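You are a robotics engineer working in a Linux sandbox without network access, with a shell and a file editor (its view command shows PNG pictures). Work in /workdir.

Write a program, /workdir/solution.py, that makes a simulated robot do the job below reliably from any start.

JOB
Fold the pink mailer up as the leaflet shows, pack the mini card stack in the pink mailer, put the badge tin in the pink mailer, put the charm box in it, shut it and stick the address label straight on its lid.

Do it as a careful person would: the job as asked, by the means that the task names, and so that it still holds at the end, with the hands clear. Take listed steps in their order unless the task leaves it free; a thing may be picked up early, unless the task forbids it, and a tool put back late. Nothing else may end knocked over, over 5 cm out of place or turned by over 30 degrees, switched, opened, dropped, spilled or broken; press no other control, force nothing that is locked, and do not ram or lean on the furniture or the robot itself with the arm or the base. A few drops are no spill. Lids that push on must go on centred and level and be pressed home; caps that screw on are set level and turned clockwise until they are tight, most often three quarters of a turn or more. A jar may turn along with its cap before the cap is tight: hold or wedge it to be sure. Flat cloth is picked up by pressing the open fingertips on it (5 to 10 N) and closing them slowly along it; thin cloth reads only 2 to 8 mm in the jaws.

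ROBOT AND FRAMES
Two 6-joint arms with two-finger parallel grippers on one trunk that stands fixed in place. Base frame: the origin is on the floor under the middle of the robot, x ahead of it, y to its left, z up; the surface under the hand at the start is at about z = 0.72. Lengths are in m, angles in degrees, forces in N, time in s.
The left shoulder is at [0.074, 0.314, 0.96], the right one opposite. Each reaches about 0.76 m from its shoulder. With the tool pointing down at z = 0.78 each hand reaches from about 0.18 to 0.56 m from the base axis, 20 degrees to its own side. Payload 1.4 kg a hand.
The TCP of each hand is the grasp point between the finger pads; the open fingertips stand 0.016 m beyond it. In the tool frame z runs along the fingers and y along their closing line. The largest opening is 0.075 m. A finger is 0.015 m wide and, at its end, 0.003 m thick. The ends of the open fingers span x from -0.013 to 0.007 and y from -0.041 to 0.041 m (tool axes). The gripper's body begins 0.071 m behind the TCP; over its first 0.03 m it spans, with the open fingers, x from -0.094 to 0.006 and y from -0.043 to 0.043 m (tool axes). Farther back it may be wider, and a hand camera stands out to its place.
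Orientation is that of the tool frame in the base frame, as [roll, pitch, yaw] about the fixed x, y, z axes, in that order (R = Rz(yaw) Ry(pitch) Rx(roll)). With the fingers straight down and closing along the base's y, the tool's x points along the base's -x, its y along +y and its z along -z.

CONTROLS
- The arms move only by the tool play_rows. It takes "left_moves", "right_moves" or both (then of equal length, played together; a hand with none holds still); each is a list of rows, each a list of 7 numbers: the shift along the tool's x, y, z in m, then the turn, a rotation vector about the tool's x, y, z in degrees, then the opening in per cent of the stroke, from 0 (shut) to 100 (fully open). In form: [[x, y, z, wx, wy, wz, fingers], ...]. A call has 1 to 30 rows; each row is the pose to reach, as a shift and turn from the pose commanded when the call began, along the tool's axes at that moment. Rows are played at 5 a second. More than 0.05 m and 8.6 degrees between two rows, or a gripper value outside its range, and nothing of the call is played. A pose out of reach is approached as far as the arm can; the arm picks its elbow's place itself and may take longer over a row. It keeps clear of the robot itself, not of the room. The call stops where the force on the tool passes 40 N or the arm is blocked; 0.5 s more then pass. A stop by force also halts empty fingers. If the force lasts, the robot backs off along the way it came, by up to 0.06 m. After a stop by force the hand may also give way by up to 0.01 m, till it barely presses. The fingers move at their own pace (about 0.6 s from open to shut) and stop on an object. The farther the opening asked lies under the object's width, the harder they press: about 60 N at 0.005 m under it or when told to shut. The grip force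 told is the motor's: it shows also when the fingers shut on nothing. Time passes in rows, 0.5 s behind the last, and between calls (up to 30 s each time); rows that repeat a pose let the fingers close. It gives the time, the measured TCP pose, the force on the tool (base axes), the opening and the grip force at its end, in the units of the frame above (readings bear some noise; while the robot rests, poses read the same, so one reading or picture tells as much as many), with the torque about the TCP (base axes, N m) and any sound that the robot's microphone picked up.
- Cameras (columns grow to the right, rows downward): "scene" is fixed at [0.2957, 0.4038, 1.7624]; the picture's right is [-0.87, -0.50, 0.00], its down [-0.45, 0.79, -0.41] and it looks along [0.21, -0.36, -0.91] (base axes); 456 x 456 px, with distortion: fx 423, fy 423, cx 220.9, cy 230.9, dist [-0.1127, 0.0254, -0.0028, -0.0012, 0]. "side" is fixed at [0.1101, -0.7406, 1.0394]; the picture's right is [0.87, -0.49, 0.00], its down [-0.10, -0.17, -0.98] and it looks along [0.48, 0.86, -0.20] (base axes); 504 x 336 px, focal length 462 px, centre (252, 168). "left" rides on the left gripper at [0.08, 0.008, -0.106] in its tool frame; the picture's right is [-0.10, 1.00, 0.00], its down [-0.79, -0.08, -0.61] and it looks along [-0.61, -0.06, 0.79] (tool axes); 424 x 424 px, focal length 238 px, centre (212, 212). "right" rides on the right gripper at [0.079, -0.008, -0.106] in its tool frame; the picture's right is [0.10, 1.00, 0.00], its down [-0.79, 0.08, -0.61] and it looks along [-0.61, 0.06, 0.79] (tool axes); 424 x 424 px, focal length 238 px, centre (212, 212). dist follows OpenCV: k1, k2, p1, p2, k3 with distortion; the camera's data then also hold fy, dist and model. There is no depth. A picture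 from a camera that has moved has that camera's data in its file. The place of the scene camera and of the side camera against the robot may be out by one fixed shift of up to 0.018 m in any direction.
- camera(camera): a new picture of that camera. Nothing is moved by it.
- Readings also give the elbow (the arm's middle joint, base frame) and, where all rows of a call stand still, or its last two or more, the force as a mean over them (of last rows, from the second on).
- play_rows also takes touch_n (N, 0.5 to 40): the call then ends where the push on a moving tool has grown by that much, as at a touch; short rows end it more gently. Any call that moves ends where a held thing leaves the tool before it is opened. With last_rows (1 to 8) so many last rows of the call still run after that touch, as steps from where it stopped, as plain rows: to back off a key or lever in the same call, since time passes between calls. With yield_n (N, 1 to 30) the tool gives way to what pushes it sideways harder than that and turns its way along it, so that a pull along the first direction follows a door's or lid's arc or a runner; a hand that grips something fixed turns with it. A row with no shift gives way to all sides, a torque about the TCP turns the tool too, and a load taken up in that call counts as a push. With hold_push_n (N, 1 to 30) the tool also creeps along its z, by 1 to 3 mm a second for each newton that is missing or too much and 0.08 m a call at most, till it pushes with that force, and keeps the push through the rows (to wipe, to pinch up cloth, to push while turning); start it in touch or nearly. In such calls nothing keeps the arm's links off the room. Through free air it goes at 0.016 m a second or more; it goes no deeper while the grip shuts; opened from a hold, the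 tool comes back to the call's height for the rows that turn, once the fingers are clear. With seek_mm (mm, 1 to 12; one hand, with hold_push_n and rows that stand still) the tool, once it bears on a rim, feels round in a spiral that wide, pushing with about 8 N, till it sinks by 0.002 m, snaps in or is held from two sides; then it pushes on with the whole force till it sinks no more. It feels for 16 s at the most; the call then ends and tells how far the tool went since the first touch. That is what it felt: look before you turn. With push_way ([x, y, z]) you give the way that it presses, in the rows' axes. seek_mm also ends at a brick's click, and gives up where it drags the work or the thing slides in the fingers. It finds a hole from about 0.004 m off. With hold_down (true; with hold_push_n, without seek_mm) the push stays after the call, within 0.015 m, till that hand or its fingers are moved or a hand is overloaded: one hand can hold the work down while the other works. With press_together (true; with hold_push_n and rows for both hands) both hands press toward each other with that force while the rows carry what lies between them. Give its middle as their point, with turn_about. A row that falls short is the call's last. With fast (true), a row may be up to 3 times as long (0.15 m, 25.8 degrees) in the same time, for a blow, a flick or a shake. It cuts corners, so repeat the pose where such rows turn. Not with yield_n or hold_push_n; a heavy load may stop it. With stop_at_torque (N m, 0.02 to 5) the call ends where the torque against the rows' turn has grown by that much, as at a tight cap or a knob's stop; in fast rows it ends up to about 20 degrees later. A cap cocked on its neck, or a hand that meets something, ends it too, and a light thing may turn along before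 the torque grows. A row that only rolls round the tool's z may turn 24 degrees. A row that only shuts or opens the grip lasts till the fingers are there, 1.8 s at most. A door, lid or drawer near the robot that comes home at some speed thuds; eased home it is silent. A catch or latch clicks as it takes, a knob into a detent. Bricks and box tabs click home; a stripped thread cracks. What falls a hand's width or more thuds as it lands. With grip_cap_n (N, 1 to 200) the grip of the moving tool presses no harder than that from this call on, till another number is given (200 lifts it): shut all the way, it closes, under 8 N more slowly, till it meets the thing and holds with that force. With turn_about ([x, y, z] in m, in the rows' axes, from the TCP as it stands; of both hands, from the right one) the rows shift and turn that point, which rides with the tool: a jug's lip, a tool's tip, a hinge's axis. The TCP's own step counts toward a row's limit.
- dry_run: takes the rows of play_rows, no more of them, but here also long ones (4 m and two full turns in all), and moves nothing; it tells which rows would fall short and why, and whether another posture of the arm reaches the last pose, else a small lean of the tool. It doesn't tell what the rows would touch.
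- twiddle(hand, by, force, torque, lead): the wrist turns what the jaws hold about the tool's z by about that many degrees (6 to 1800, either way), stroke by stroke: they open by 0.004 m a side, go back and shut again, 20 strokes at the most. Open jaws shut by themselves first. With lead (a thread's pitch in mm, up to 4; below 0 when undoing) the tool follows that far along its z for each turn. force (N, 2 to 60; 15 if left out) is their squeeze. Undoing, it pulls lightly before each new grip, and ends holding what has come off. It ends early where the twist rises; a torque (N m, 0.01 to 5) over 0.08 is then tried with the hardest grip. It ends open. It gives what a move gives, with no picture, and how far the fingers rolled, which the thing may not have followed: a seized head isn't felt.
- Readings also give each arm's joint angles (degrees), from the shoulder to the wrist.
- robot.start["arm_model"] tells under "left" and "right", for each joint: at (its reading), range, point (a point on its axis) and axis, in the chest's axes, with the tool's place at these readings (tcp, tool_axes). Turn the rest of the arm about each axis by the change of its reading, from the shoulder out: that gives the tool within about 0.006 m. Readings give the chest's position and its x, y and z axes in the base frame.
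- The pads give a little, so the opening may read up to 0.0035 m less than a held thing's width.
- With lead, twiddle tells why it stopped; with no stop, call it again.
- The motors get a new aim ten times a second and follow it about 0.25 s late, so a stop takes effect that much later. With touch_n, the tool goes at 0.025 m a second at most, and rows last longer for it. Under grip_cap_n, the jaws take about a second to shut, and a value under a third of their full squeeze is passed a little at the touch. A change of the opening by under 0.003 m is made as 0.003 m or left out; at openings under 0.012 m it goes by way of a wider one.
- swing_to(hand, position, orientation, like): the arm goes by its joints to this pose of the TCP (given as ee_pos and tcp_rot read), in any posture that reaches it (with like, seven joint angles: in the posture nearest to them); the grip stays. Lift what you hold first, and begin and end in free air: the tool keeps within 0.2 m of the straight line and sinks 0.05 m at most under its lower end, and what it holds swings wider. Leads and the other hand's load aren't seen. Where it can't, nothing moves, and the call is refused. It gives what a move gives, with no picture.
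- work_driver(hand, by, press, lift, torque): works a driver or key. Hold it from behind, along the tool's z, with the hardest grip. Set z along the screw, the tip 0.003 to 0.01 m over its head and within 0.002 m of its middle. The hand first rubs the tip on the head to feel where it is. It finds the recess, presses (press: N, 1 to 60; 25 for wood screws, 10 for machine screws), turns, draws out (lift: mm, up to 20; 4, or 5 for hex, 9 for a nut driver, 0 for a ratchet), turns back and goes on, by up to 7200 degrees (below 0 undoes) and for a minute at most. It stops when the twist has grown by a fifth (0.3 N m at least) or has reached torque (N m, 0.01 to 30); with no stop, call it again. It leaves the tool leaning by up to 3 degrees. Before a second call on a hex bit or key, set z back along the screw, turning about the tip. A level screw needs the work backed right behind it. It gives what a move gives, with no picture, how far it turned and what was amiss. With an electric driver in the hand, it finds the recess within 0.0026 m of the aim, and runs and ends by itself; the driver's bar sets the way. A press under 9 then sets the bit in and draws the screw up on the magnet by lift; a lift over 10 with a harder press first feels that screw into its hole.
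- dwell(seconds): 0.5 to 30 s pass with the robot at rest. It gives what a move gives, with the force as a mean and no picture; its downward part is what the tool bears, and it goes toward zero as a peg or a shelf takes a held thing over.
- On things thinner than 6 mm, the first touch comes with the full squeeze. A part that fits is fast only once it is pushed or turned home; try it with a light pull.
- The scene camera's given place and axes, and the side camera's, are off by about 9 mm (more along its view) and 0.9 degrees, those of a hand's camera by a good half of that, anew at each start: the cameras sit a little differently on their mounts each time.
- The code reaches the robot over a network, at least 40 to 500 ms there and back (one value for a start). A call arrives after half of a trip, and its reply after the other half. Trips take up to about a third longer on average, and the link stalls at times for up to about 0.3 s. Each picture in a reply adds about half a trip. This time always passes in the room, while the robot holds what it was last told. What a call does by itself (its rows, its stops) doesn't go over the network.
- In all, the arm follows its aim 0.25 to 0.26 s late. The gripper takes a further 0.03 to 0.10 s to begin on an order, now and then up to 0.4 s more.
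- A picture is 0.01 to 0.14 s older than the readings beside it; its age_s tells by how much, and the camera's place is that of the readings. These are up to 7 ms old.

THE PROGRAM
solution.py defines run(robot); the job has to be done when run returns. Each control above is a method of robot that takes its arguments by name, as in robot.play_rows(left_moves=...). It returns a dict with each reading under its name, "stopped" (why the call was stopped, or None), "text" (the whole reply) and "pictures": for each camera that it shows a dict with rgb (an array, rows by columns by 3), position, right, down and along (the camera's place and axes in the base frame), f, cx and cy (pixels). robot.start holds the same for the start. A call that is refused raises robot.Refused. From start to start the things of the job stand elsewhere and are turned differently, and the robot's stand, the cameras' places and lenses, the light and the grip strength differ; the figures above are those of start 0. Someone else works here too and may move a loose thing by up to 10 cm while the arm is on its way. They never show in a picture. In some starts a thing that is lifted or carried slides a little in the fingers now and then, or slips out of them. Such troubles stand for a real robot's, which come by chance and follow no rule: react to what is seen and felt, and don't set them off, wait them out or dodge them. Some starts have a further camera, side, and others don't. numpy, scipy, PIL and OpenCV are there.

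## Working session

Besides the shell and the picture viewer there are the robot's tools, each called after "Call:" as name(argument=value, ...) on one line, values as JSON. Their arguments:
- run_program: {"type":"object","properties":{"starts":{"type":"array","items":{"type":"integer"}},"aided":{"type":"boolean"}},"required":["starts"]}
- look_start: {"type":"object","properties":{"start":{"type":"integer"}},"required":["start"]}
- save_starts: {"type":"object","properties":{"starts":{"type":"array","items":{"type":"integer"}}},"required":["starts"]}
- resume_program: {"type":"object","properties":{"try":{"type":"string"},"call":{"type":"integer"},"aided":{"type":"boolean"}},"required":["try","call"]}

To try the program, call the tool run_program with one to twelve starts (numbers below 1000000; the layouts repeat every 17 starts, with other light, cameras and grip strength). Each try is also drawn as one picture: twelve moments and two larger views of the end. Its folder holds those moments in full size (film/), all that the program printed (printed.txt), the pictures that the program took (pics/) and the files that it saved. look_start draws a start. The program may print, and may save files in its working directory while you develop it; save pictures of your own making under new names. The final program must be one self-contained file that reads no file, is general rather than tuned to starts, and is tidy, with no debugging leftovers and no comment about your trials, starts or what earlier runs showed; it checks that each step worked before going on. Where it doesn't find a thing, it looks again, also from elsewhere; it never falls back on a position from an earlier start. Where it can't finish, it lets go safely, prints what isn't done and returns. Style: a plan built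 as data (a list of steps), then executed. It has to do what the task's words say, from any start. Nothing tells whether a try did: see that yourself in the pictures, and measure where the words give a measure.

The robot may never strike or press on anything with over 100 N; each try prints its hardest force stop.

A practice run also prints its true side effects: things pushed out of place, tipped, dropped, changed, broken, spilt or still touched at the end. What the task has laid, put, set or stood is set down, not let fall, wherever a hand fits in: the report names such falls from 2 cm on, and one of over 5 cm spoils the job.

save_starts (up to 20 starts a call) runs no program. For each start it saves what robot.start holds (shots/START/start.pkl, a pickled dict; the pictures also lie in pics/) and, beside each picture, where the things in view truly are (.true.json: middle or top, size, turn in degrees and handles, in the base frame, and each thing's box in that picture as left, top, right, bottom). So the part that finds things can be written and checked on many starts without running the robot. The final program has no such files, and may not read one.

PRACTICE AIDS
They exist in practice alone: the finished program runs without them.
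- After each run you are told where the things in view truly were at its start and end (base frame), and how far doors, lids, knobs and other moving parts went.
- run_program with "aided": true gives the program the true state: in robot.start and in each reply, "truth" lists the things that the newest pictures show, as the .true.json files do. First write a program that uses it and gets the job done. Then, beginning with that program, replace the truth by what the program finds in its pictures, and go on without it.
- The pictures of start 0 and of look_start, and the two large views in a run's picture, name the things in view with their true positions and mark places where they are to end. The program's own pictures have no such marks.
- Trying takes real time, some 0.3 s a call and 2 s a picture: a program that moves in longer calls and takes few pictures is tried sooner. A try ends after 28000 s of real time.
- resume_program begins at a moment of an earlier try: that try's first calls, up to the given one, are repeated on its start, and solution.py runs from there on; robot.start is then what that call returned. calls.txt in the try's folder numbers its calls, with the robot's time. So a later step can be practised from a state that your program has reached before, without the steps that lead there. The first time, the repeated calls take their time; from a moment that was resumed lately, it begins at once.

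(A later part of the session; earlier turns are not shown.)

```bash
cd /workdir; sed -n 1,420p src/f_fold.py
```

```text
# ---------------------------------------------------------------- folding

Work = namedtuple("Work", "effort side stages pin mailer")
EASY, HARD = 35.0, 90.0
ASKEW, SQUARE = flat_pose(395, -65, 30), flat_pose(400, -50, 4)


def settled(angle, seconds=0.0):
    """The angle that a crease springs back to after it was held at this one."""
    return max(angle - 7, 0) * (0.63 - 0.13 * np.exp(-seconds / 12))


def resistance(panel, angle, rest):
    """The moment that it takes to fold a panel to an angle from the one that it rests at."""
    outline = PANELS[panel].outline
    return np.ptp(outline[outline[:, 0] == 0, 1]) * np.clip((angle - rest) / (0.6 * rest + 10), 0, 1.05)


def chain(side, outer=0.0, top=0.0, inner=0.0):
    """Hinge angles of a side's outer wall, wall top and inner wall."""
    return {f"{SIDE[side]} outer wall": outer, f"{SIDE[side]} wall top": top, f"{SIDE[side]} inner wall": inner}


def fingertip(finger=0, opening=0.0):
    """The end of one finger (+1 or -1 along the closing line) or of both, in the tool's frame."""
    return FINGERTIP + vec(0, finger * (opening / 2 + 1.5), 0)


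def touching(attitudes, frame, panel, out, along, edge):
    """Poses in which the shut fingers lie against a panel's outer face with their tips at a spot, and how far off the face these are.

    Fingers that meet the panel's free edge first do so as far from their tips as the spot lies from that edge.
    """
    if edge:
        axis = attitudes[:, :3, 2] @ frame[:3, :3]
        slant = np.clip(atan(-axis[:, 2], -axis[:, 0]), 0, 90) * (axis[:, 2] < 0)
        out = out + (PANELS[panel].outline[:, 0].max() - out) * (1 - cos(slant)) + 4 * sin(slant)
    poses = placed(attitudes, (frame @ shift(out, along))[..., :3, 3])
    centres, radii = gripper_balls(0, 0)
    own = BEHIND_TIP[:len(radii)] < 65
    local = apply(inv(frame) @ poses, centres[own])
    offs = np.where(beside(panel, local) < radii[own], radii[own] + local[..., 2], 0).clip(0)
    off, webs = offs.max(-1), centres[own, 0] < -10
    return shift(*np.outer(-frame[:3, 2], off + CARD / 2)) @ poses, np.where(offs[:, webs].max(-1) > offs[:, ~webs].max(-1), np.inf, off)


def skimming(attitudes, point, finger=0, opening=0.0):
    """Poses with a fingertip over this point and the finger's lowest part at its height."""
    poses = placed(attitudes, point, fingertip(finger, opening))
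    centres, radii = gripper_balls(opening, 0)
    end = (BEHIND_TIP[:len(radii)] < 12) & (finger * centres[:, 1] >= 0)
    return shift(z=point[2] - (apply(poses, centres[end])[..., 2] - radii[end]).min(-1)) @ poses


def aside(mailer, side, poses):
    """A cost that keeps a hand's body on its own side of the mailer."""
    return np.maximum(200 - side * apply(inv(mailer.pose) @ poses, vec(-30, 0, -130))[..., 1], 0) / 100


def lying(mailer):
    return {name: frame for name, frame in mailer.frames().items() if frame[2, 2] > cos(4) and frame[2, 3] < TABLE + 12}


def off_card(mailer, poses):
    """An infinite cost for poses in which the fingertips are not well on a panel that lies on the table."""
    off = np.min([beside(name, apply(inv(frame) @ poses, FINGERTIP)) for name, frame in lying(mailer).items()], axis=0)
    return np.where(off > -6, np.inf, 0)


def pinning(mailer, spots, force):
    """A stage in which the shut fingers pin the card to the table at one of some spots, given in the mailer's frame."""
    attitudes = flat_pose(0, 0, heading_of(mailer.pose), 0) @ ATTITUDES[-ATTITUDES[:, 2, 2] > cos(50)]
    down = np.concatenate([skimming(attitudes, apply(mailer.pose, vec(*spot, CARD))) for spot in spots])
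    return Stage(down, 0, mailer, tuple(lying(mailer)), off_card(mailer, down) + 8 * (1 + down[:, 2, 2]), wrench(-force * UP), ALONE)


def pinning_base(mailer, spots, force=20.0):
    """Like `pinning`, but the nearer to the middle of the base, the better."""
    pin = pinning(mailer, spots, force)
    tips = apply(inv(mailer.pose) @ pin.poses, FINGERTIP)[:, :2]
    return pin._replace(cost=pin.cost + ((tips / (16, 28)) ** 2).sum(1) + HARD * (np.abs(tips[:, 1]) > EAR_HINGE))


def gripping(frame, out, along, tilt, flip):
    """Poses that grip a panel with the fingertips at a spot, from its free edge, turned by `tilt` in its plane."""
    return frame @ shift(out, along) @ turn(2, tilt) @ turn(1, -90) @ turn(2, 90 * flip) @ shift(*-FINGERTIP)


def gripping_front(mailer, side, force=16.0):
    """A stage in which the fingers keep the front wall upright and press the mailer down by it."""
    along, tilt, flip = grid(-side * vec(-30, 26, 40, 54), range(-60, 61, 10), (1, -1))
    state = mailer.folded({"front wall": 88})
    return Stage(gripping(state.frames()["front wall"], 42, along, tilt, flip), 44, state, ("front wall",),
                 (tilt / 40) ** 2 + (along / 30) ** 2, wrench(-force * UP), ALONE)


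def meeting(mailer, pin):
    """The poses of a hold, moved along with the panel that it is on to where that stands."""
    panel = (*pin.touches, "base")[0]
    return mailer.frames()[panel] @ inv(pin.mailer.frames()[panel]) @ pin.poses


def standoff(mailer, pin):
    """Where a hand sets out from to hold the mailer."""
    return meeting(mailer, pin) @ shift(z=-70 if pin.opening else -60)


def holding(cell, side, pin, work):
    """Of the ways in which a hand can hold the mailer, one that leaves room for the other hand's coming work."""
    pin = pin._replace(cost=pin.cost + 3 * aside(cell.mailer, side, pin.poses))
    stages = [pin, Stage(standoff(cell.mailer, pin), pin.opening, cell.mailer, other=ALONE)]
    stages += [pin._replace(poses=stage.mailer.pose @ inv(pin.mailer.pose) @ pin.poses, mailer=stage.mailer, other=posture(cell, -side, stage))
               for stage in work[::-1]]
    return cell.choose(side, stages)[0]


def posture(cell, side, stage):
    return cell.arms[side].solve(stage.poses)[0], stage.opening, stage.force


def plan_work(cell, side, stages, alike=0, pins=None):
    """Choose one hand's way through some stages and, if it is to do so, how the other hand holds the mailer meanwhile."""
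    stages, pin = [stage._replace(other=ALONE) for stage in stages], None
    for _ in range(2):
        way = picks(stages, cell.thread(side, stages, alike))
        effort = cell.effort
        if pins is None:
            break
        pin = holding(cell, -side, pins, way)
        effort += cell.effort
        if cell.effort < 16:
            break
        stages = [stage._replace(other=posture(cell, -side, pin)) for stage in stages]
    return Work(effort, side, way, pin, cell.mailer)


def easiest(planner, options):
    """Some work, planned with whichever of these options makes it easiest; None if none makes it possible."""
    works = []
    for option in options:
        with suppress(Trouble):
            works.append(planner(option))
        if works and works[-1].effort < EASY:
            break
    return min(works, key=lambda work: work.effort, default=None)


def following(cell, stages, planned):
    """Stages moved along with the mailer, which stood at `planned` when they were made."""
    motion = cell.mailer.pose @ inv(planned.pose)
    if np.linalg.norm(apply(motion, planned.pose[:3, 3]) - planned.pose[:3, 3]) > 20 or abs(heading_of(motion)) > 8:
        raise Trouble("the mailer has moved")
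    return [stage._replace(poses=motion @ stage.poses, mailer=stage.mailer.folded({}, motion @ stage.mailer.pose)) for stage in stages]


def hold(cell, side, stage):
    """Come down on the mailer along the fingers, shut them and stay pressed on it."""
    cell.travel(side, standoff(cell.mailer, stage), stage.opening)
    look(cell, side)
    met, down = meeting(cell.mailer, stage), following(cell, [stage], stage.mailer)[0]
    rows = cell.track(side, [Way(shift(z=8) @ met)], 12)
    rows += cell.track(side, [Way(met)] + [Way(None, 0)] * 4 * bool(stage.opening) + [Way(down.poses), Way(None, None, stage.force)], 4, rows)
    cell.play({side: rows})
    cell.mailer = cell.mailer.folded({panel: stage.mailer.angles[panel] for panel in stage.touches[:1]})


def lift_off(cell, side, opening=None, distance=60):
    """Take the push away, open the fingers and back off, as nearly along them as there is room."""
    arm = cell.arms[side]
    if opening:
        cell.move(side, Way(None), Way(None, opening), rest=1, grip_cap_n=200)
    swerves = np.stack(grid((0, -0.4, 0.4), (0, -0.4, 0.4), (0, 0.6, 3)), 1)
    ways, cost = distance * unit(swerves - arm.target[:3, 2]), np.minimum(np.linalg.norm(swerves, axis=1), 1) * 8
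    for share in (0.2, 0.5, 1):
        joints, room = arm.solve(shift(*share * ways.T) @ arm.target)
        short = np.minimum([room - 3, *cell.margins(side, joints, Stage(None, arm.grip, cell.mailer)).values()], 0)
        cost += (short ** 2).sum(0) / 4 + 1000 * (room < 0)
    cell.move(side, Way(None), Way(shift(*ways[cost.argmin()]) @ arm.target), pace=15)


def reach(cell, work):
    """Bring a hand to the start of its work; gives the stages, fitted to where the mailer is then seen."""
    cell.travel(work.side, following(cell, work.stages, work.mailer)[0].poses, work.stages[0].opening)
    look(cell, work.side)
    return following(cell, work.stages, work.mailer)


def begin(cell, work):
    """Like `reach`, after the other hand has taken hold of the mailer or has made room."""
    cell.park(work.side if work.pin else -work.side)
    if work.pin:
        hold(cell, -work.side, work.pin)
    return reach(cell, work)


def review(cell, side, *choices):
    """See from above, with a hand's camera, what some work has come to; the other hand makes room unless it holds the mailer."""
    if not cell.arms[-side].force.any():
        cell.park(-side)
    try:
        cell.travel(side, overlooking(cell, side, apply(cell.mailer.pose, vec(0, 0, 50)), (230, 270, 310), cell.mailer.pose[:3, :3] @ vec(0.25, 0, -1)))
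    except Trouble:
        cell.park(side)
        side = None
    look(cell, side, choices)


def place_of(pose):
    return np.r_[pose[:2, 3], heading_of(pose)]


def between(start, goal, share):
    """A pose on the table part of the way from one to another."""
    return flat_pose(*(start + (goal - start) * share)[:2, 3], heading_of(start) + wrap(heading_of(goal) - heading_of(start)) * share)


def remoteness(start, goal):
    """How far one pose on the table is from another, counting a degree as three millimetres."""
    return np.linalg.norm(np.r_[(goal - start)[:2, 3], 3 * wrap(heading_of(goal) - heading_of(start))])


def drawn(mailer, spot, goal):
    """How near to a goal one pull at a spot brings the flat mailer; off its middle, a pull also turns it."""
    lever = np.subtract(spot, (53, 0))
    spin = vec(-lever[1], lever[0]) / (lever @ lever + 21000)
    rates = np.vstack([np.eye(2) + np.outer((spot[1], -spot[0]), spin), 3 * np.degrees(spin)])
    wanted = inv(mailer.pose) @ goal
    pull = np.linalg.lstsq(rates, np.r_[wanted[:2, 3], 3 * heading_of(wanted)], rcond=None)[0]
    return mailer.pose @ flat_pose(*rates @ pull * (1, 1, 1 / 3) * min(1, 70 / np.linalg.norm(pull)), z=0)


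def dragging(mailer, spot, goal):
    """Stages in which the shut fingertips press on the card and draw it along; they slip on it by most of its way."""
    pull = apply(inv(mailer.pose) @ goal, vec(*spot, 0)) - vec(*spot, 0)
    down = pinning(mailer, [spot - 0.4 * pull[:2]], 4.0)
    way, stages = mailer.pose[:3, :3] @ (1.8 * pull + 6 * unit(pull)), []
    for share in (0, 0.5, 1):
        state, poses = mailer.folded({}, between(mailer.pose, goal, share)), shift(*share * way) @ down.poses
        stages.append(down._replace(poses=poses, mailer=state, cost=3 * down.cost + (off_card(state, poses) if share == 1 else 0)))
    above = [stage._replace(poses=shift(z=height) @ stage.poses, force=FREE, cost=0.0)
             for stage, height in ((stages[0], 60), (stages[0], 8), (stages[0], 0), (stages[-1], 60))]
    return above[:3] + stages + above[3:]


def towing(mailer, goal):
    """Stages in which the fingers take the standing front wall and carry the mailer by it."""
    along, tilt, flip = grid((-40, -25, 25, 40), range(-45, 46, 15), (1, -1))
    stages = []
    for share, out, opening, lift in ((0, 95, 40, 0), (0, 40, 40, 0), (0, 40, 0, 0), (0, 40, 0, 3), (0.5, 40, 0, 3), (1, 40, 0, 3),
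                                      (1, 40, 0, 0), (1, 40, 40, 0), (1, 95, 40, 0)):
        state = mailer.folded({}, between(mailer.pose, goal, share))
        poses = shift(z=lift) @ gripping(state.frames()["front wall"], out, along, tilt, flip)
        stages.append(Stage(poses, opening, state, ("front wall",), (tilt / 45) ** 2 + (along / 40) ** 2 / 3))
    return stages


def next_stroke(cell, goal, tow):
    """The work that brings the mailer nearest to a goal in one go; None if there is none that brings it much nearer."""
    mailer, far = cell.mailer, remoteness(cell.mailer.pose, goal)
    if tow:
        strokes = [(None, between(mailer.pose, goal, share * min(1, 200 / far))) for share in (1, 0.6, 0.3)]
    else:
        spots = [(0, 0), (83, 0), (165, 0), (235, 0)] + [(0, side * y) for side in SIDE for y in (60, 120, 180)]
        strokes = [(spot, between(mailer.pose, drawn(mailer, spot, goal), share)) for spot in spots for share in (1, 0.6)]
    here = place_of(mailer.pose)
    crowded = sweeping(cell, here, np.array([place_of(aim) for _, aim in strokes])) - crowding(cell, np.array([here, place_of(goal)])).max()
    left = [remoteness(aim, goal) for _, aim in strokes] + np.maximum(crowded - 25, 0) / 4
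    best, least = None, far - 8
    for remains, (spot, aim) in sorted(zip(left, strokes), key=lambda pair: pair[0]):
        for side in SIDE if remains < least else ():
            with suppress(Trouble):
                stages = dragging(mailer, spot, aim) if spot else towing(mailer, aim)
                work = plan_work(cell, side, stages, len(stages) - 1)
                cost = remains + work.effort / 3 + np.linalg.norm((cell.arms[side].target - work.stages[0].poses)[:3, 3]) / 100
                best, least = (work, cost) if cost < least else (best, least)
    return best


def slide(cell, goal):
    """Bring the mailer as near to a place on the table as the hands can, stroke by stroke."""
    for _ in range(12):
        say("   slide", round(remoteness(cell.mailer.pose, goal)), six_of(inv(goal) @ cell.mailer.pose)[[0, 1, 5]])
        aims = (waypoint(cell, goal), goal) if remoteness(cell.mailer.pose, goal) > 20 else ()
        strokes = (next_stroke(cell, aim, tow) for tow in ([True, False] if cell.mailer.angles["front wall"] > 55 else [False]) for aim in aims)
        work = next(filter(None, strokes), None)
        if not work:
            return
        stages = begin(cell, work)
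        rows = cell.track(work.side, ways_of(stages[1:2]), 12)
        rows += cell.track(work.side, ways_of(stages[2:4]), 4, rows)
        rows += cell.track(work.side, ways_of(stages[4:]), 10, rows)
        cell.play({work.side: rows})
        cell.mailer = stages[-1].mailer
        look(cell, work.side, moved=40)


def crowding(cell, places):
    """A cost for the mailer's being too near other things, or over the table's edge, at some places (x, y, heading)."""
    mailer, poses = cell.mailer.folded({}, np.eye(4)), flat_pose(*np.moveaxis(places, -1, 0))
    corners = np.concatenate([apply(frame, np.c_[outline, np.zeros(len(outline))]) for name, frame in mailer.frames().items()
                              for ends in [PANELS[name].outline] for outline in (ends, (ends + np.roll(ends, 1, 0)) / 2)])
    corners = apply(poses, corners[np.unique((corners / 14).round(), axis=0, return_index=True)[1]])
    gaps = [(block.distance(corners).min(-1) - {"address label": 35, "mat": 3}.get(name, 15)) * (0.7 if name == "mat" else 1)
            for name, block in cell.blocks.items()]
    worked = np.array([mailer.point(name, 70, 0) for name in ("front wall", "left inner wall", "right inner wall")])
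    gaps.append(apply(inv(cell.places["table's edge"]) @ poses, worked)[..., 0].min(-1) - 10)
    return (np.minimum(gaps, 0) ** 2).sum(0) / 4


def sweeping(cell, start, goal):
    """The worst crowding on the straight way between places."""
    return crowding(cell, start + (goal - start) * np.linspace(0, 1, 6).reshape(-1, 1, 1)).max(0)


def waypoint(cell, goal):
    """The pose to make for next: the goal, or one on a way to it that keeps the mailer off the other things."""
    start, end = place_of(cell.mailer.pose), place_of(goal)
    places = np.vstack([end, np.stack(grid(range(325, 446, 30), range(-230, 71, 25), range(-20, 41, 10)), 1)])
    legs = np.linalg.norm((places - [[start], [end]]) * (1, 1, 3), axis=2)
    crowded = np.maximum(sweeping(cell, start, places), sweeping(cell, places, end)) - crowding(cell, np.array([start, end])).max()
    best = (legs.sum(0) + 2 * np.maximum(crowded - 15, 0) + 20 * (legs[1] > 0) + 1000 * (legs[0] < 35) * (legs[1] > 0)).argmin()
    return flat_pose(*places[best])


def good_places(cell, best):
    """Places that the mailer has room in, those first that are nearest to the best one and to where it is."""
    places = np.stack(grid(range(325, 446, 15), range(-230, 91, 20), range(-20, 41, 5)), 1)
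    from_best, from_here = np.linalg.norm((places - [[place_of(best)], [place_of(cell.mailer.pose)]]) * (1, 1, 3), axis=2)
    costs, chosen = (from_best / 25) ** 2 + from_here / 40 + crowding(cell, places), []
    for i in np.argsort(costs):
        if costs[i] < costs.min() + 45 and all(remoteness(pose, flat_pose(*places[i])) > 32 for pose in chosen):
            chosen.append(flat_pose(*places[i]))
    return chosen


def bring_to(cell, station):
    cell.station = station
    slide(cell, good_places(cell, station)[0])


def arranged(cell, planner, sides):
    """Some work, planned; if the arms cannot do it well where the mailer stands, it is first slid to where they can."""
    mailer, work = cell.mailer, easiest(planner, sides)
    best, least = None, work.effort - EASY if work else np.inf
    for pose in good_places(cell, cell.station)[:40] if least > HARD - EASY else ():
        cell.mailer = mailer.folded({}, pose)
        elsewhere = remoteness(mailer.pose, pose) > 22 and easiest(planner, sides)
        if elsewhere and elsewhere.effort < least:
            best, least = pose, elsewhere.effort
        if least < EASY:
            break
    cell.mailer = mailer
    if best is not None:
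        slide(cell, best)
        work = easiest(planner, sides)
    if work is None:
        raise Trouble("the arms cannot get at the work")
    return work


def eased(cell, work, hinge, seconds):
    """Keep a panel at the end of its way for a while; gives the stages that let it spring back, and where it will rest."""
    cell.wait(seconds)
    rest = settled(work[-1].mailer.angles[hinge], seconds + 2)
    back = [(stage, stage.mailer.angles[hinge]) for stage in work[-2::-1] if stage.mailer.angles[hinge] > rest - 14]
    return [stage._replace(force=stage.force * np.clip((angle - rest) / (angle - settled(angle)), 0, 1)) for stage, angle in back], rest


def prying(mailer, panel, alongs, pin, rock=32, dip=2):
    """Stages in which one finger pins the card behind a crease while the other grips the panel's edge and takes it up."""
    reach, start = PANELS[panel].outline[:, 0].max(), mailer.angles[panel]
    hinge = mailer.folded({panel: 0}).frames()[panel]
    fin, along, nod = grid((90, -90), alongs, range(-40, 41, 10))
    behind = min(OPEN - reach - 1, 16)

    def stage(tilt, gripped=False, height=0.0, force=pin, share=1.0):
        angle = start + max(tilt, 0) * (1 + behind / reach) * gripped
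        width = reach * cos(angle - tilt) + behind * cos(tilt) - 3 if gripped else OPEN
        pivot = hinge @ shift(-behind, along, CARD / 2 + height)
        poses = pivot @ turn(1, -tilt) @ shift(width / 2 + 3, 0, 6 * np.abs(sin(nod))) @ turn(0, nod) @ attitude(fin) @ shift(*-FINGERTIP)
        load = wrench(-force * UP, share * (pivot[:, :3, 3] - apply(poses, FINGERTIP)))
        return Stage(poses, reach * cos(start) - 7 if gripped else OPEN, mailer.folded({panel: angle}), (panel, PANELS[panel].parent),
                     np.abs(nod) / 30 + HARD * (panel == "front wall") * (nod != 0), load)

    return ([stage(-2, height=height, force=0) for height in (45, 18, 0)] + [stage(-2, share=0), stage(-dip, True, share=0.6)]
            + [stage(tilt, True) for tilt in (rock / 2, rock)] + [stage(rock), stage(rock / 2, height=25, force=0)])


def level(cell, side, stage):
    """Press both open fingertips down; tells how the planned poses must be moved to lie as the fingers found the work."""
    arm, correction = cell.arms[side], np.eye(4)
    ends = [fingertip(finger, stage.opening) for finger in (1, -1)]
    for _ in range(2):
        cell.move(side, Way(correction @ stage.poses, None, stage.force), pace=4)
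        planned = apply(stage.poses, ends)
        rise = apply(arm.pose, ends)[:, 2] - planned[:, 2]
        line = planned[0] - planned[1]
        tilt = unit(np.cross(line, UP)) * atan(rise[0] - rise[1], np.linalg.norm(line))
        correction = shift(z=rise.mean()) @ about(planned.mean(0), pose_of(np.r_[0, 0, 0, tilt]))
        say("   level", rise)
    return correction


def pry(cell, panel, sides, alongs, least, squeeze, pin, rock=34, pace=9, tries=6):
    """Pry a flat panel up, again and again, until it stays open by an angle."""
    alongs = [alongs[(cell.attempt - 1) % len(alongs)]] if cell.attempt else alongs
    side = arranged(cell, lambda side: plan_work(cell, side, prying(cell.mailer, panel, alongs, pin, rock), 8), sides).side
    cell.park(-side)
    variant = cell.thread(side, prying(cell.mailer, panel, alongs, pin, rock), 8)
    cell.travel(side, picks(prying(cell.mailer, panel, alongs, pin, rock), variant)[0].poses, OPEN)
    before, dip = 0, 2
    for attempt in range(tries + 1):
        cell.follow(side, picks(prying(cell.mailer, panel, alongs, pin, rock), variant)[1:2], pace=12)
        look(cell, side, [span(panel, 0, 35)] * (attempt > 0))
        stuck = attempt and cell.mailer.angles[panel] < before + 3
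        if cell.mailer.angles[panel] >= least or attempt == tries or stuck and dip == 4:
            break
        if stuck:
            pin, squeeze, dip = min(pin + 3, 22), min(squeeze + 3, 15), dip + 1
        before = cell.mailer.angles[panel]
```

```bash
cd /workdir; sed -n 420,773p src/f_fold.py
```

```text
        before = cell.mailer.angles[panel]
        work = picks(prying(cell.mailer, panel, alongs, pin, rock, dip), variant)
        cell.follow(side, work[2:3], pace=5)
        correction = level(cell, side, work[3])
        work = [stage._replace(poses=correction @ stage.poses) for stage in work]
        cell.follow(side, work[3:4], pace=5)
        cell.move(side, Way(None, work[4].opening, work[4].force), pace=9, grip_cap_n=squeeze)
        cell.trace("in %.0f %.0f" % (work[4].opening, squeeze), side)
        cell.follow(side, work[5:7], pace=pace, fast=pace > 9, rest=1)
        cell.trace("up", side, SIDE[side])
        cell.follow(side, work[7:8], pace=3, grip_cap_n=200)
        cell.follow(side, work[8:], pace=12)
    cell.follow(side, picks(prying(cell.mailer, panel, alongs, pin, rock), variant)[:1], pace=15)


def paging(mailer, side, top):
    """Stages that take the lid by a wing and turn it over like a page; the card may swivel in the fingers.

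    On the way back the wing is bent outward, so that it will not stand in the side wall's way.
    """
    wall, wing = "back wall", f"{SIDE[side]} lid wing"
    tilt, bend, flip = grid(range(-50, 51, 10), range(0, 50, 8), (1, -1))
    start, ajar = mailer.angles[wall], mailer.angles[wing]

    def stage(angle, opening=0.0, least=0.0):
        state = mailer.folded({wall: angle, "lid": 0, wing: least})
        poses = gripping(state.frames()["lid"] @ PANELS[wing].hinge @ turn(1, -bend - least), 28, -side * 52, side * tilt, flip)
        return Stage(poses, opening, state, (wing, "lid"), (bend / (4 if least else 25)) ** 2 + (tilt / 50) ** 2)

    taken = stage(start, 24)._replace(mailer=mailer)
    entry = placed(taken.poses, mailer.point(wing, 60, -side * 56) + vec(0, 0, max(20 - ajar, 0) / 3))
    return ([taken._replace(poses=shift(z=30) @ entry, touches=()), taken._replace(poses=entry), taken]
            + [stage(angle, 0, -FLATTEN * np.interp(angle, (96, top), (0, 1))) for angle in np.linspace(start, top, 13)]
            + [stage(angle, 0, -FLATTEN * share) for angle, share in ((106, 0.75), (86, 0.5), (66, 0.2))])


FLATTEN = 30


def raise_back_wall(cell, side, top=128):
    wall, spots = "back wall", [(x, -side * 55) for x in (-38, -26)]
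    work = begin(cell, arranged(cell, lambda side: plan_work(cell, side, paging(cell.mailer, side, top), 3, pinning_base(cell.mailer, spots, 22)), [side]))
    cell.follow(side, work[:3], pace=7)
    cell.trace("at", side, SIDE[side])
    cell.move(side, Way(None, 0), rest=1, grip_cap_n=200)
    cell.trace("grip", side, "scene")
    cell.follow(side, work[3:9], pace=14)
    cell.trace("turn", side, "scene")
    cell.follow(side, work[9:16], pace=12)
    cell.wait(15)
    cell.trace("flat", side, "scene")
    cell.follow(side, work[16:], pace=12)
    cell.trace("back", side, "scene")
    cell.mailer = work[-1].mailer
    lift_off(cell, side, 50)
    lift_off(cell, -side)
    review(cell, side, span(wall, 0, 90), span("tuck flap", -35, 0))


def swinging(mailer, top):
    """Stages in which the fingers grip the front wall from its top edge and swing it up, pressing the mailer down by it."""
    wall, rest = "front wall", mailer.angles["front wall"]
    along, tilt, flip = grid((-68, -50, -32, 32, 50, 68), range(-70, 71, 10), (1, -1))
    start = max(rest, 36)

    def stage(angle, opening=0.0, force=4.0):
        state = mailer.folded({wall: angle})
        poses = gripping(state.frames()[wall], 44, along, tilt, flip)
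        return Stage(poses, opening, state, (wall, "left front ear", "right front ear"), (tilt / 60) ** 2 + (along / 60) ** 2, wrench(-force * UP))

    around = stage(start, 30 + 1.1 * (start - rest), 0)._replace(mailer=mailer)
    return [around._replace(poses=around.poses @ shift(z=-55)), around] + [stage(angle) for angle in np.linspace(start, top, 9)]


def swing_front_wall(cell, top=105, seconds=6):
    planned = arranged(cell, lambda side: plan_work(cell, side, swinging(cell.mailer, top), 10), (RIGHT, LEFT))
    side, work = planned.side, begin(cell, planned)
    cell.follow(side, work[:2], pace=6)
    cell.trace("at", side, SIDE[side])
    cell.move(side, Way(None, 0), rest=1, grip_cap_n=200)
    cell.trace("grip", side, "scene")
    cell.follow(side, work[2:], pace=9)
    cell.trace("turn", side, "scene")
    back, rest = eased(cell, work[2:], "front wall", seconds)
    cell.follow(side, back, pace=12)
    cell.mailer = cell.mailer.folded({"front wall": rest})
    lift_off(cell, side, 34)
    review(cell, side, span("front wall", 0, 90))


def pushing(state, side, panel, spot, rest, lengthwise=0.0, edge=False, attitudes=ATTITUDES):
    """A stage in which the shut fingers push a panel round from its outer face, and with a force toward its hinge."""
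    frame = state.frames()[panel]
    poses, off = touching(flat_pose(0, 0, heading_of(state.pose), 0) @ attitudes, frame, panel, *spot, edge)
    force = frame[:3, :3] @ vec(-lengthwise, 0, resistance(panel, state.angles[panel], rest) / spot[0])
    return Stage(poses, 0, state, (), np.where(off > 17, np.inf, (off / 7) ** 2 + aside(state, side, poses)), wrench(force))


def straddling(state, point, toward, lean, opening, touches, nods, finger=1):
    """A stage with the leading (1) or the trailing (-1) fingertip at a point; the hand may nod about the line through both."""
    nod, flip = grid(nods, (90, -90))
    poses = shift(*point) @ turn(2, heading_of(state.pose) + toward) @ turn(1, -lean) @ shift(-finger * opening / 2, 0, 5 * np.abs(sin(nod))) @ turn(0, nod) @ attitude(flip)
    return Stage(poses @ shift(*-FINGERTIP), opening, state, touches, (nod / 40) ** 2)


def coming_up(mailer, stage, away):
    """Two stages that bring the fingers in beside where they begin to push."""
    return [Stage(shift(*away) @ stage.poses @ shift(z=-back), 0, mailer) for back in (60, 0)]


def from_side(side, towards, leans):
    """Closely spaced attitudes, in which a hand finds a way under a low panel."""
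    fin, toward, lean = grid(range(-50, 31, 8), towards, leans)
    return attitude(side * fin, -side * toward, lean)


def carrying_over(mailer, side, end, top, weights=()):
    """Stages in which the shut fingers get behind the front or the back wall and carry it over the base.

    Toward the end the lid may lean on the hand that holds the base.
    """
    wall = f"{END[end]} wall"
    rest, stages = mailer.angles[wall], []
    path = [(angle, 0) for angle in np.linspace(rest + 2, top, max(int((top - rest) / 13) + 1, 2))]
    for angle, weight in path + [(top + weight / 2, weight) for weight in weights]:
        state = mailer.folded({wall: angle, "lid": mailer.angles["lid"] - max(angle - 122, 0) * (end == BACK)})
        if end == FRONT:
            spot = 49, -side * np.interp(angle, (45, 90), (60, 34))
            push = pushing(state, side, wall, spot, rest, np.interp(angle, (45, 70), (1.5, 0)), True)
        else:
            attitudes = from_side(side, range(105, 156, 5), range(42, 78, 5)) if angle < 80 else ATTITUDES
            push = pushing(state, side, wall, (np.interp(angle, (70, 110), (56, 48)), side * 60), rest, attitudes=attitudes)
        down = weight * unit(state.frames()[wall][:3, 2] - UP)
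        stages.append(push._replace(force=push.force + wrench(down), cost=push.cost + 2 * (weight - push.poses[:, :3, 2] @ down)))
    return coming_up(mailer, stages[0], 16 * end * mailer.pose[:3, 0]) + stages


def chain_angles(mailer, side):
    return [mailer.angles[name] for name in chain(side)]


def raising(mailer, side):
    """Stages in which the shut fingers get under a side's flat walls, while the mailer is lifted, and push them up."""
    outer, _, inner = chain(side)
    push = []
    for angle in np.linspace(25, 86, 6):
        state = mailer.folded({outer: angle})
        force = wrench(state.frames()[outer][:3, 2] * resistance(outer, angle, 0) / 112)
        attitudes = from_side(side, range(35, 91, 5), range(54, 83, 4)) if angle < 30 else ATTITUDES
        push.append(pushing(state, side, inner, (42, side * 30), 0, attitudes=attitudes)._replace(force=force))
    lifted = mailer.folded({}, shift(z=LIFT) @ mailer.pose)
    return [Stage(shift(*side * 52 * mailer.pose[:3, 1] - 6 * UP) @ push[0].poses, 0, mailer), Stage(push[0].poses, 0, lifted)] + push


def raise_side(cell, side):
    outer, _, inner = chain(side)
    hold_for(cell, side, raising)
    work, holder = reach(cell, beside_holder(cell, side, raising)), cell.arms[-side]
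    down, wall = Way(holder.target, None, holder.force), cell.mailer.frames()["front wall"]
    cell.move(-side, Way(None), Way(shift(z=LIFT + 12 * cell.attempt) @ wall @ turn(1, 12) @ inv(wall) @ down.pose), pace=8)
    cell.trace("lifted", -side, SIDE[side])
    cell.follow(side, work[:2], pace=9)
    cell.trace("under", side, "scene")
    rows = cell.track(-side, [Way(shift(z=10) @ down.pose)], 8)
    cell.play({-side: rows + cell.track(-side, [Way(down.pose), down], 4, rows)})
    cell.trace("down", -side, "scene")
    cell.follow(side, work[2:], pace=9)
    cell.trace("up", side, "scene")
    back, rest = eased(cell, work[2:], outer, 4)
    cell.follow(side, back, pace=12)
    cell.mailer = cell.mailer.folded({outer: rest})
    lift_off(cell, side)
    review(cell, side, span(outer, 0, 70))


LIFT = 84.0
ROLL = ((10, 9, 28, 36, 28, 2.5, 0.5), (35, 9, 28, 36, 28, 2, 2), (60, 9, 27, 35, 16, 1.5, 3), (85, 9, 25, 28, 0, 1.5, 4),
        (100, 16, 26, 20, 0, 1.5, 4), (100, 38, 36, 9, 0, 1, 1), (99, 57, 48, -2, 0, 0, 0), (70, 110, 48, -6, 0, 0, -1))
KNEAD = ((0, 1, 60), (0, -18, 8), (-9, 3, 60), (7, 3, 60), (0, -18, 8), (-9, 4, 60), (7, 4, 60), (0, -22, 10), (0, -14, 6))


def rolling(mailer, side):
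    """Stages in which one finger pushes a side's inner wall over the ears, the other gets behind the outer wall, and both pinch.

    The pinch lies deep and draws upward, as the inner wall has to rise for its tab to pass over the base.
    Then the shut fingers press on the wall top, to send the tab down its slot.
    """
    outer, top, inner = chain(side)
    mailer = mailer.folded({"back wall": 90})
    raised, tipped, bent = chain_angles(mailer, side)
    fresh = np.interp(tipped + bent, (25, 60), (1, 0))
    touches, nods = carried_by(outer) + [f"{SIDE[side]} {end} ear" for end in END.values()], range(-52, 53, 4)

    def stage(tip, bend, out, lean, slack, inward, down, angle=90):
        state = mailer.folded(chain(side, angle, max(tip, tipped), max(bend, bent)))
        point = state.point(inner, out, side * 20, -CARD / 2)
        height, _, gap = apply(inv(state.frames()[outer]), point)
        behind = (gap + CARD / 2) / sin(angle + lean) + (WALL_HEIGHT - height) * max(-sin(lean), 0)
        poses = straddling(state, point, -side * 90, lean, behind + min(slack, max(slack * fresh, 3)), touches, nods)
        return poses._replace(force=wrench(-side * inward * mailer.pose[:3, 1] - down * UP))

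    def press(height, opening, force=0.0):
        state = mailer.folded(chain(side, 90, 80, 100))
        poses = straddling(state, state.point(top, 6, side * 10, -CARD / 2) + height * UP, -side * 90, 0, opening, touches, nods, 0)
        return poses._replace(force=wrench(-force * UP))

    push = [stage(0, 0, np.interp(angle + tipped + bent, (40, 85), (50, 28)), 38 + 24 * (1 - fresh) * (1 - share), slack, 1.5 * share, 0, angle)
            for share, slack in ((0, 12), (0.35, 12), (0.7, 12), (1, 26)) for angle in [raised + share * (89 - raised)]]
    clear = shift(*-16 * fresh * mailer.frames()[inner][:3, 2]) @ push[0].poses
    return ([Stage(clear @ shift(z=-back), push[0].opening + 26 * (1 - fresh), mailer) for back in (50, 0)]
            + push + [stage(*values) for values in ROLL] + [press(12, 24), press(12, 0), press(0, 0), press(0, 0, 20)])


def hold_for(cell, side, *jobs):
    """Have the other hand hold the front wall, at a place that suits some jobs on this side; it may be there already."""
    def planner(side):
        pin = gripping_front(cell.mailer, side)
        works = [plan_work(cell, side, job(pin.mailer, side), 2, pin) for job in jobs]
        return works[0]._replace(effort=max(work.effort for work in works))

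    if cell.arms[-side].force.any():
        with suppress(Trouble):
            if max(beside_holder(cell, side, job).effort for job in jobs) < EASY:
                return
        lift_off(cell, -side, 34)
    work = arranged(cell, planner, [side])
    cell.park(side)
    hold(cell, -side, work.pin)


def beside_holder(cell, side, job):
    stages = job(cell.mailer, side)
    stages = picks(stages, cell.thread(side, stages, 2))
    return Work(cell.effort, side, stages, None, cell.mailer)


def straightening(mailer, side):
    return carrying_over(mailer.folded({"back wall": min(mailer.angles["back wall"], 82)}), side, BACK, 91)


def straighten_back(cell, side):
    """Push the back wall upright: while it leans, its ears stand too high for the wall tops."""
    work = reach(cell, beside_holder(cell, side, straightening))
    cell.follow(side, work[:2], pace=9)
    cell.follow(side, work[2:], pace=6, rest=3)
    cell.trace("upright", side, "scene")
    cell.follow(side, [stage._replace(force=FREE) for stage in work[-2::-1]], pace=9)
    cell.mailer = cell.mailer.folded({"back wall": 86})


def roll_in(cell, side):
    leaning = cell.mailer.angles["back wall"] < 83 or not doubled(-side, cell)
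    hold_for(cell, side, *((rolling, straightening) if leaning else (rolling,)))
    if leaning:
        straighten_back(cell, side)
    work, arm = reach(cell, beside_holder(cell, side, rolling)), cell.arms[side]
    *push, pinch = ways_of(work[2:-4])
    clicks = cell.clicks
    cell.follow(side, work[:2], pace=9)
    cell.trace("in", side, SIDE[side])
    cell.insist(side, *push[:4], pace=8)
    cell.trace("roll", side, "scene")
    for way in push[4:]:
        cell.insist(side, way, pace=4, grip_cap_n=200)
        cell.trace("roll", side, "scene")
    tips = apply(pinch.pose, FINGERTIP)
    for lean, lift, squeeze in KNEAD:
        if cell.clicks == clicks and (lift >= 0 or arm.width < 4 * CARD):
            rocked = about(tips, pose_of(np.r_[0, 0, 0, -side * lean * cell.mailer.pose[:3, 0]])) @ pinch.pose
            cell.insist(side, Way(shift(z=-3 * (lift < 0)) @ rocked, 0, wrench(lift * UP)), pace=4, rest=4, grip_cap_n=squeeze)
            cell.trace("pinch %d %d" % (lean, lift), side, "scene")
    pinched = arm.width < 4 * CARD
    cell.insist(side, Way(None), rest=2)
    off = (inv(cell.mailer.pose) @ shift(*apply(arm.pose, FINGERTIP)))[1, 3] - side * EAR_HINGE
    cell.move(side, Way(None, 24), rest=2, grip_cap_n=200)
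    cell.trace("open %.1f" % off, side, SIDE[side])
    cell.mailer = cell.mailer.folded(chain(side, 90, 90, 90) if pinched else chain(side, 54, 58, 40))
    for aside in (0, -2, 2) if pinched else ():
        above, *press = [way._replace(pose=shift(*(off + aside) * cell.mailer.pose[:3, 1]) @ way.pose) for way in ways_of(work[-4:])]
        cell.move(side, *[above] * (not aside), press[0], pace=8, rest=2)
        cell.move(side, *press[1:], pace=4, rest=4)
        cell.trace("press", side, "scene")
        if cell.clicks > clicks:
            break
    lift_off(cell, side)
    lift_off(cell, -side, 34)
    review(cell, side, *walls_in_doubt(side))


def doubled(side, cell):
    return min(chain_angles(cell.mailer, side)) > 70


def walls_in_doubt(side):
    outer, top, inner = chain(side)
    return [[chain(side, 90, 90, 90)] + [chain(side, *angles) for angles in zip(*grid(range(0, 71, 5), (0, 30), (0, 35, 72)))],
            span(outer, 0, 90), span(inner, 0, 100)]


def stepwise(cell, side, stages, **options):
    if not STEP: return cell.follow(side, stages, **options)
    for stage in stages:
        cell.follow(side, [stage], **options); cell.trace("F%.1f" % np.linalg.norm(stage.force[:3]), side, "scene")


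STEP = 0


def carry_over(cell, end, top, weights, seconds):
    wall = f"{END[end]} wall"
    spots = vec((12, 20), (12, 42), (24, 25), (24, 48), (33, 52)) if end == BACK else vec((24, 48), (22, 60), (22, 72), (22, 102))
    planned = arranged(cell, lambda side: plan_work(cell, side, carrying_over(cell.mailer, side, end, top, weights), 2,
                                                    pinning_base(cell.mailer, spots * (-end, -side), 20 if end == BACK else 25)), (end, -end))
    side, work = planned.side, begin(cell, planned)
    cell.follow(side, work[:2], pace=9)
    cell.trace("in", side)
    cell.follow(side, work[2:-len(weights)], pace=8)
    cell.trace("over", side, "scene")
    for stage in work[-len(weights):]:
        cell.follow(side, [stage], pace=8)
        cell.trace("bear", side, "scene")
    back, rest = eased(cell, work, wall, seconds)
    cell.trace("held", side, "scene")
    cell.follow(side, back, pace=12)
    cell.mailer = cell.mailer.folded({wall: rest})
    lift_off(cell, side)
    lift_off(cell, -side)
    splayed = [{f"{name} {END[end]} ear": angle for name in SIDE.values()} for angle in range(-24, 1, 4)]
    review(cell, side, span(wall, 40, 92), splayed)


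def turning_in(mailer, side, flap, spot, top):
    """Stages in which the shut fingers push an ear or a wing round toward the inside."""
    rest, wall = mailer.angles[flap], mailer.angles["back wall"]
    give = 8 * (PANELS[flap].parent == "back wall")
    push = [pushing(mailer.folded({flap: angle, "back wall": wall + give * np.interp(angle, (0, 15, 75, 110), (0, 1, 1, 0))}), side, flap, spot, rest)
            for angle in np.linspace(rest + 2, top, int((top - rest) / 16) + 2)]
    return coming_up(mailer, push[0], -14 * mailer.frames()[flap][:3, 2] + 4 * UP) + push


def fold_ear(cell, side, end, top=153, seconds=8):
    ear, spots = f"{SIDE[side]} {END[end]} ear", [(x, -side * y) for x in (-16, 0, 16) for y in (15, 42)]
    work = begin(cell, arranged(cell, lambda side: plan_work(cell, side, turning_in(cell.mailer, side, ear, (34, -side * end * 17), top), 2,
                                                             pinning_base(cell.mailer, spots, 22)), [side]))
    cell.follow(side, work[:2], pace=9)
    cell.trace("in", side, SIDE[side])
    stepwise(cell, side, work[2:], pace=9)
    back, rest = eased(cell, work, ear, seconds)
    cell.trace("held", side, "scene")
    cell.follow(side, back, pace=12)
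    cell.mailer = cell.mailer.folded({ear: rest})
    lift_off(cell, side)
    lift_off(cell, -side)
    review(cell, side, span(f"{END[end]} wall", 60, 95), span(ear, 0, 110))
```

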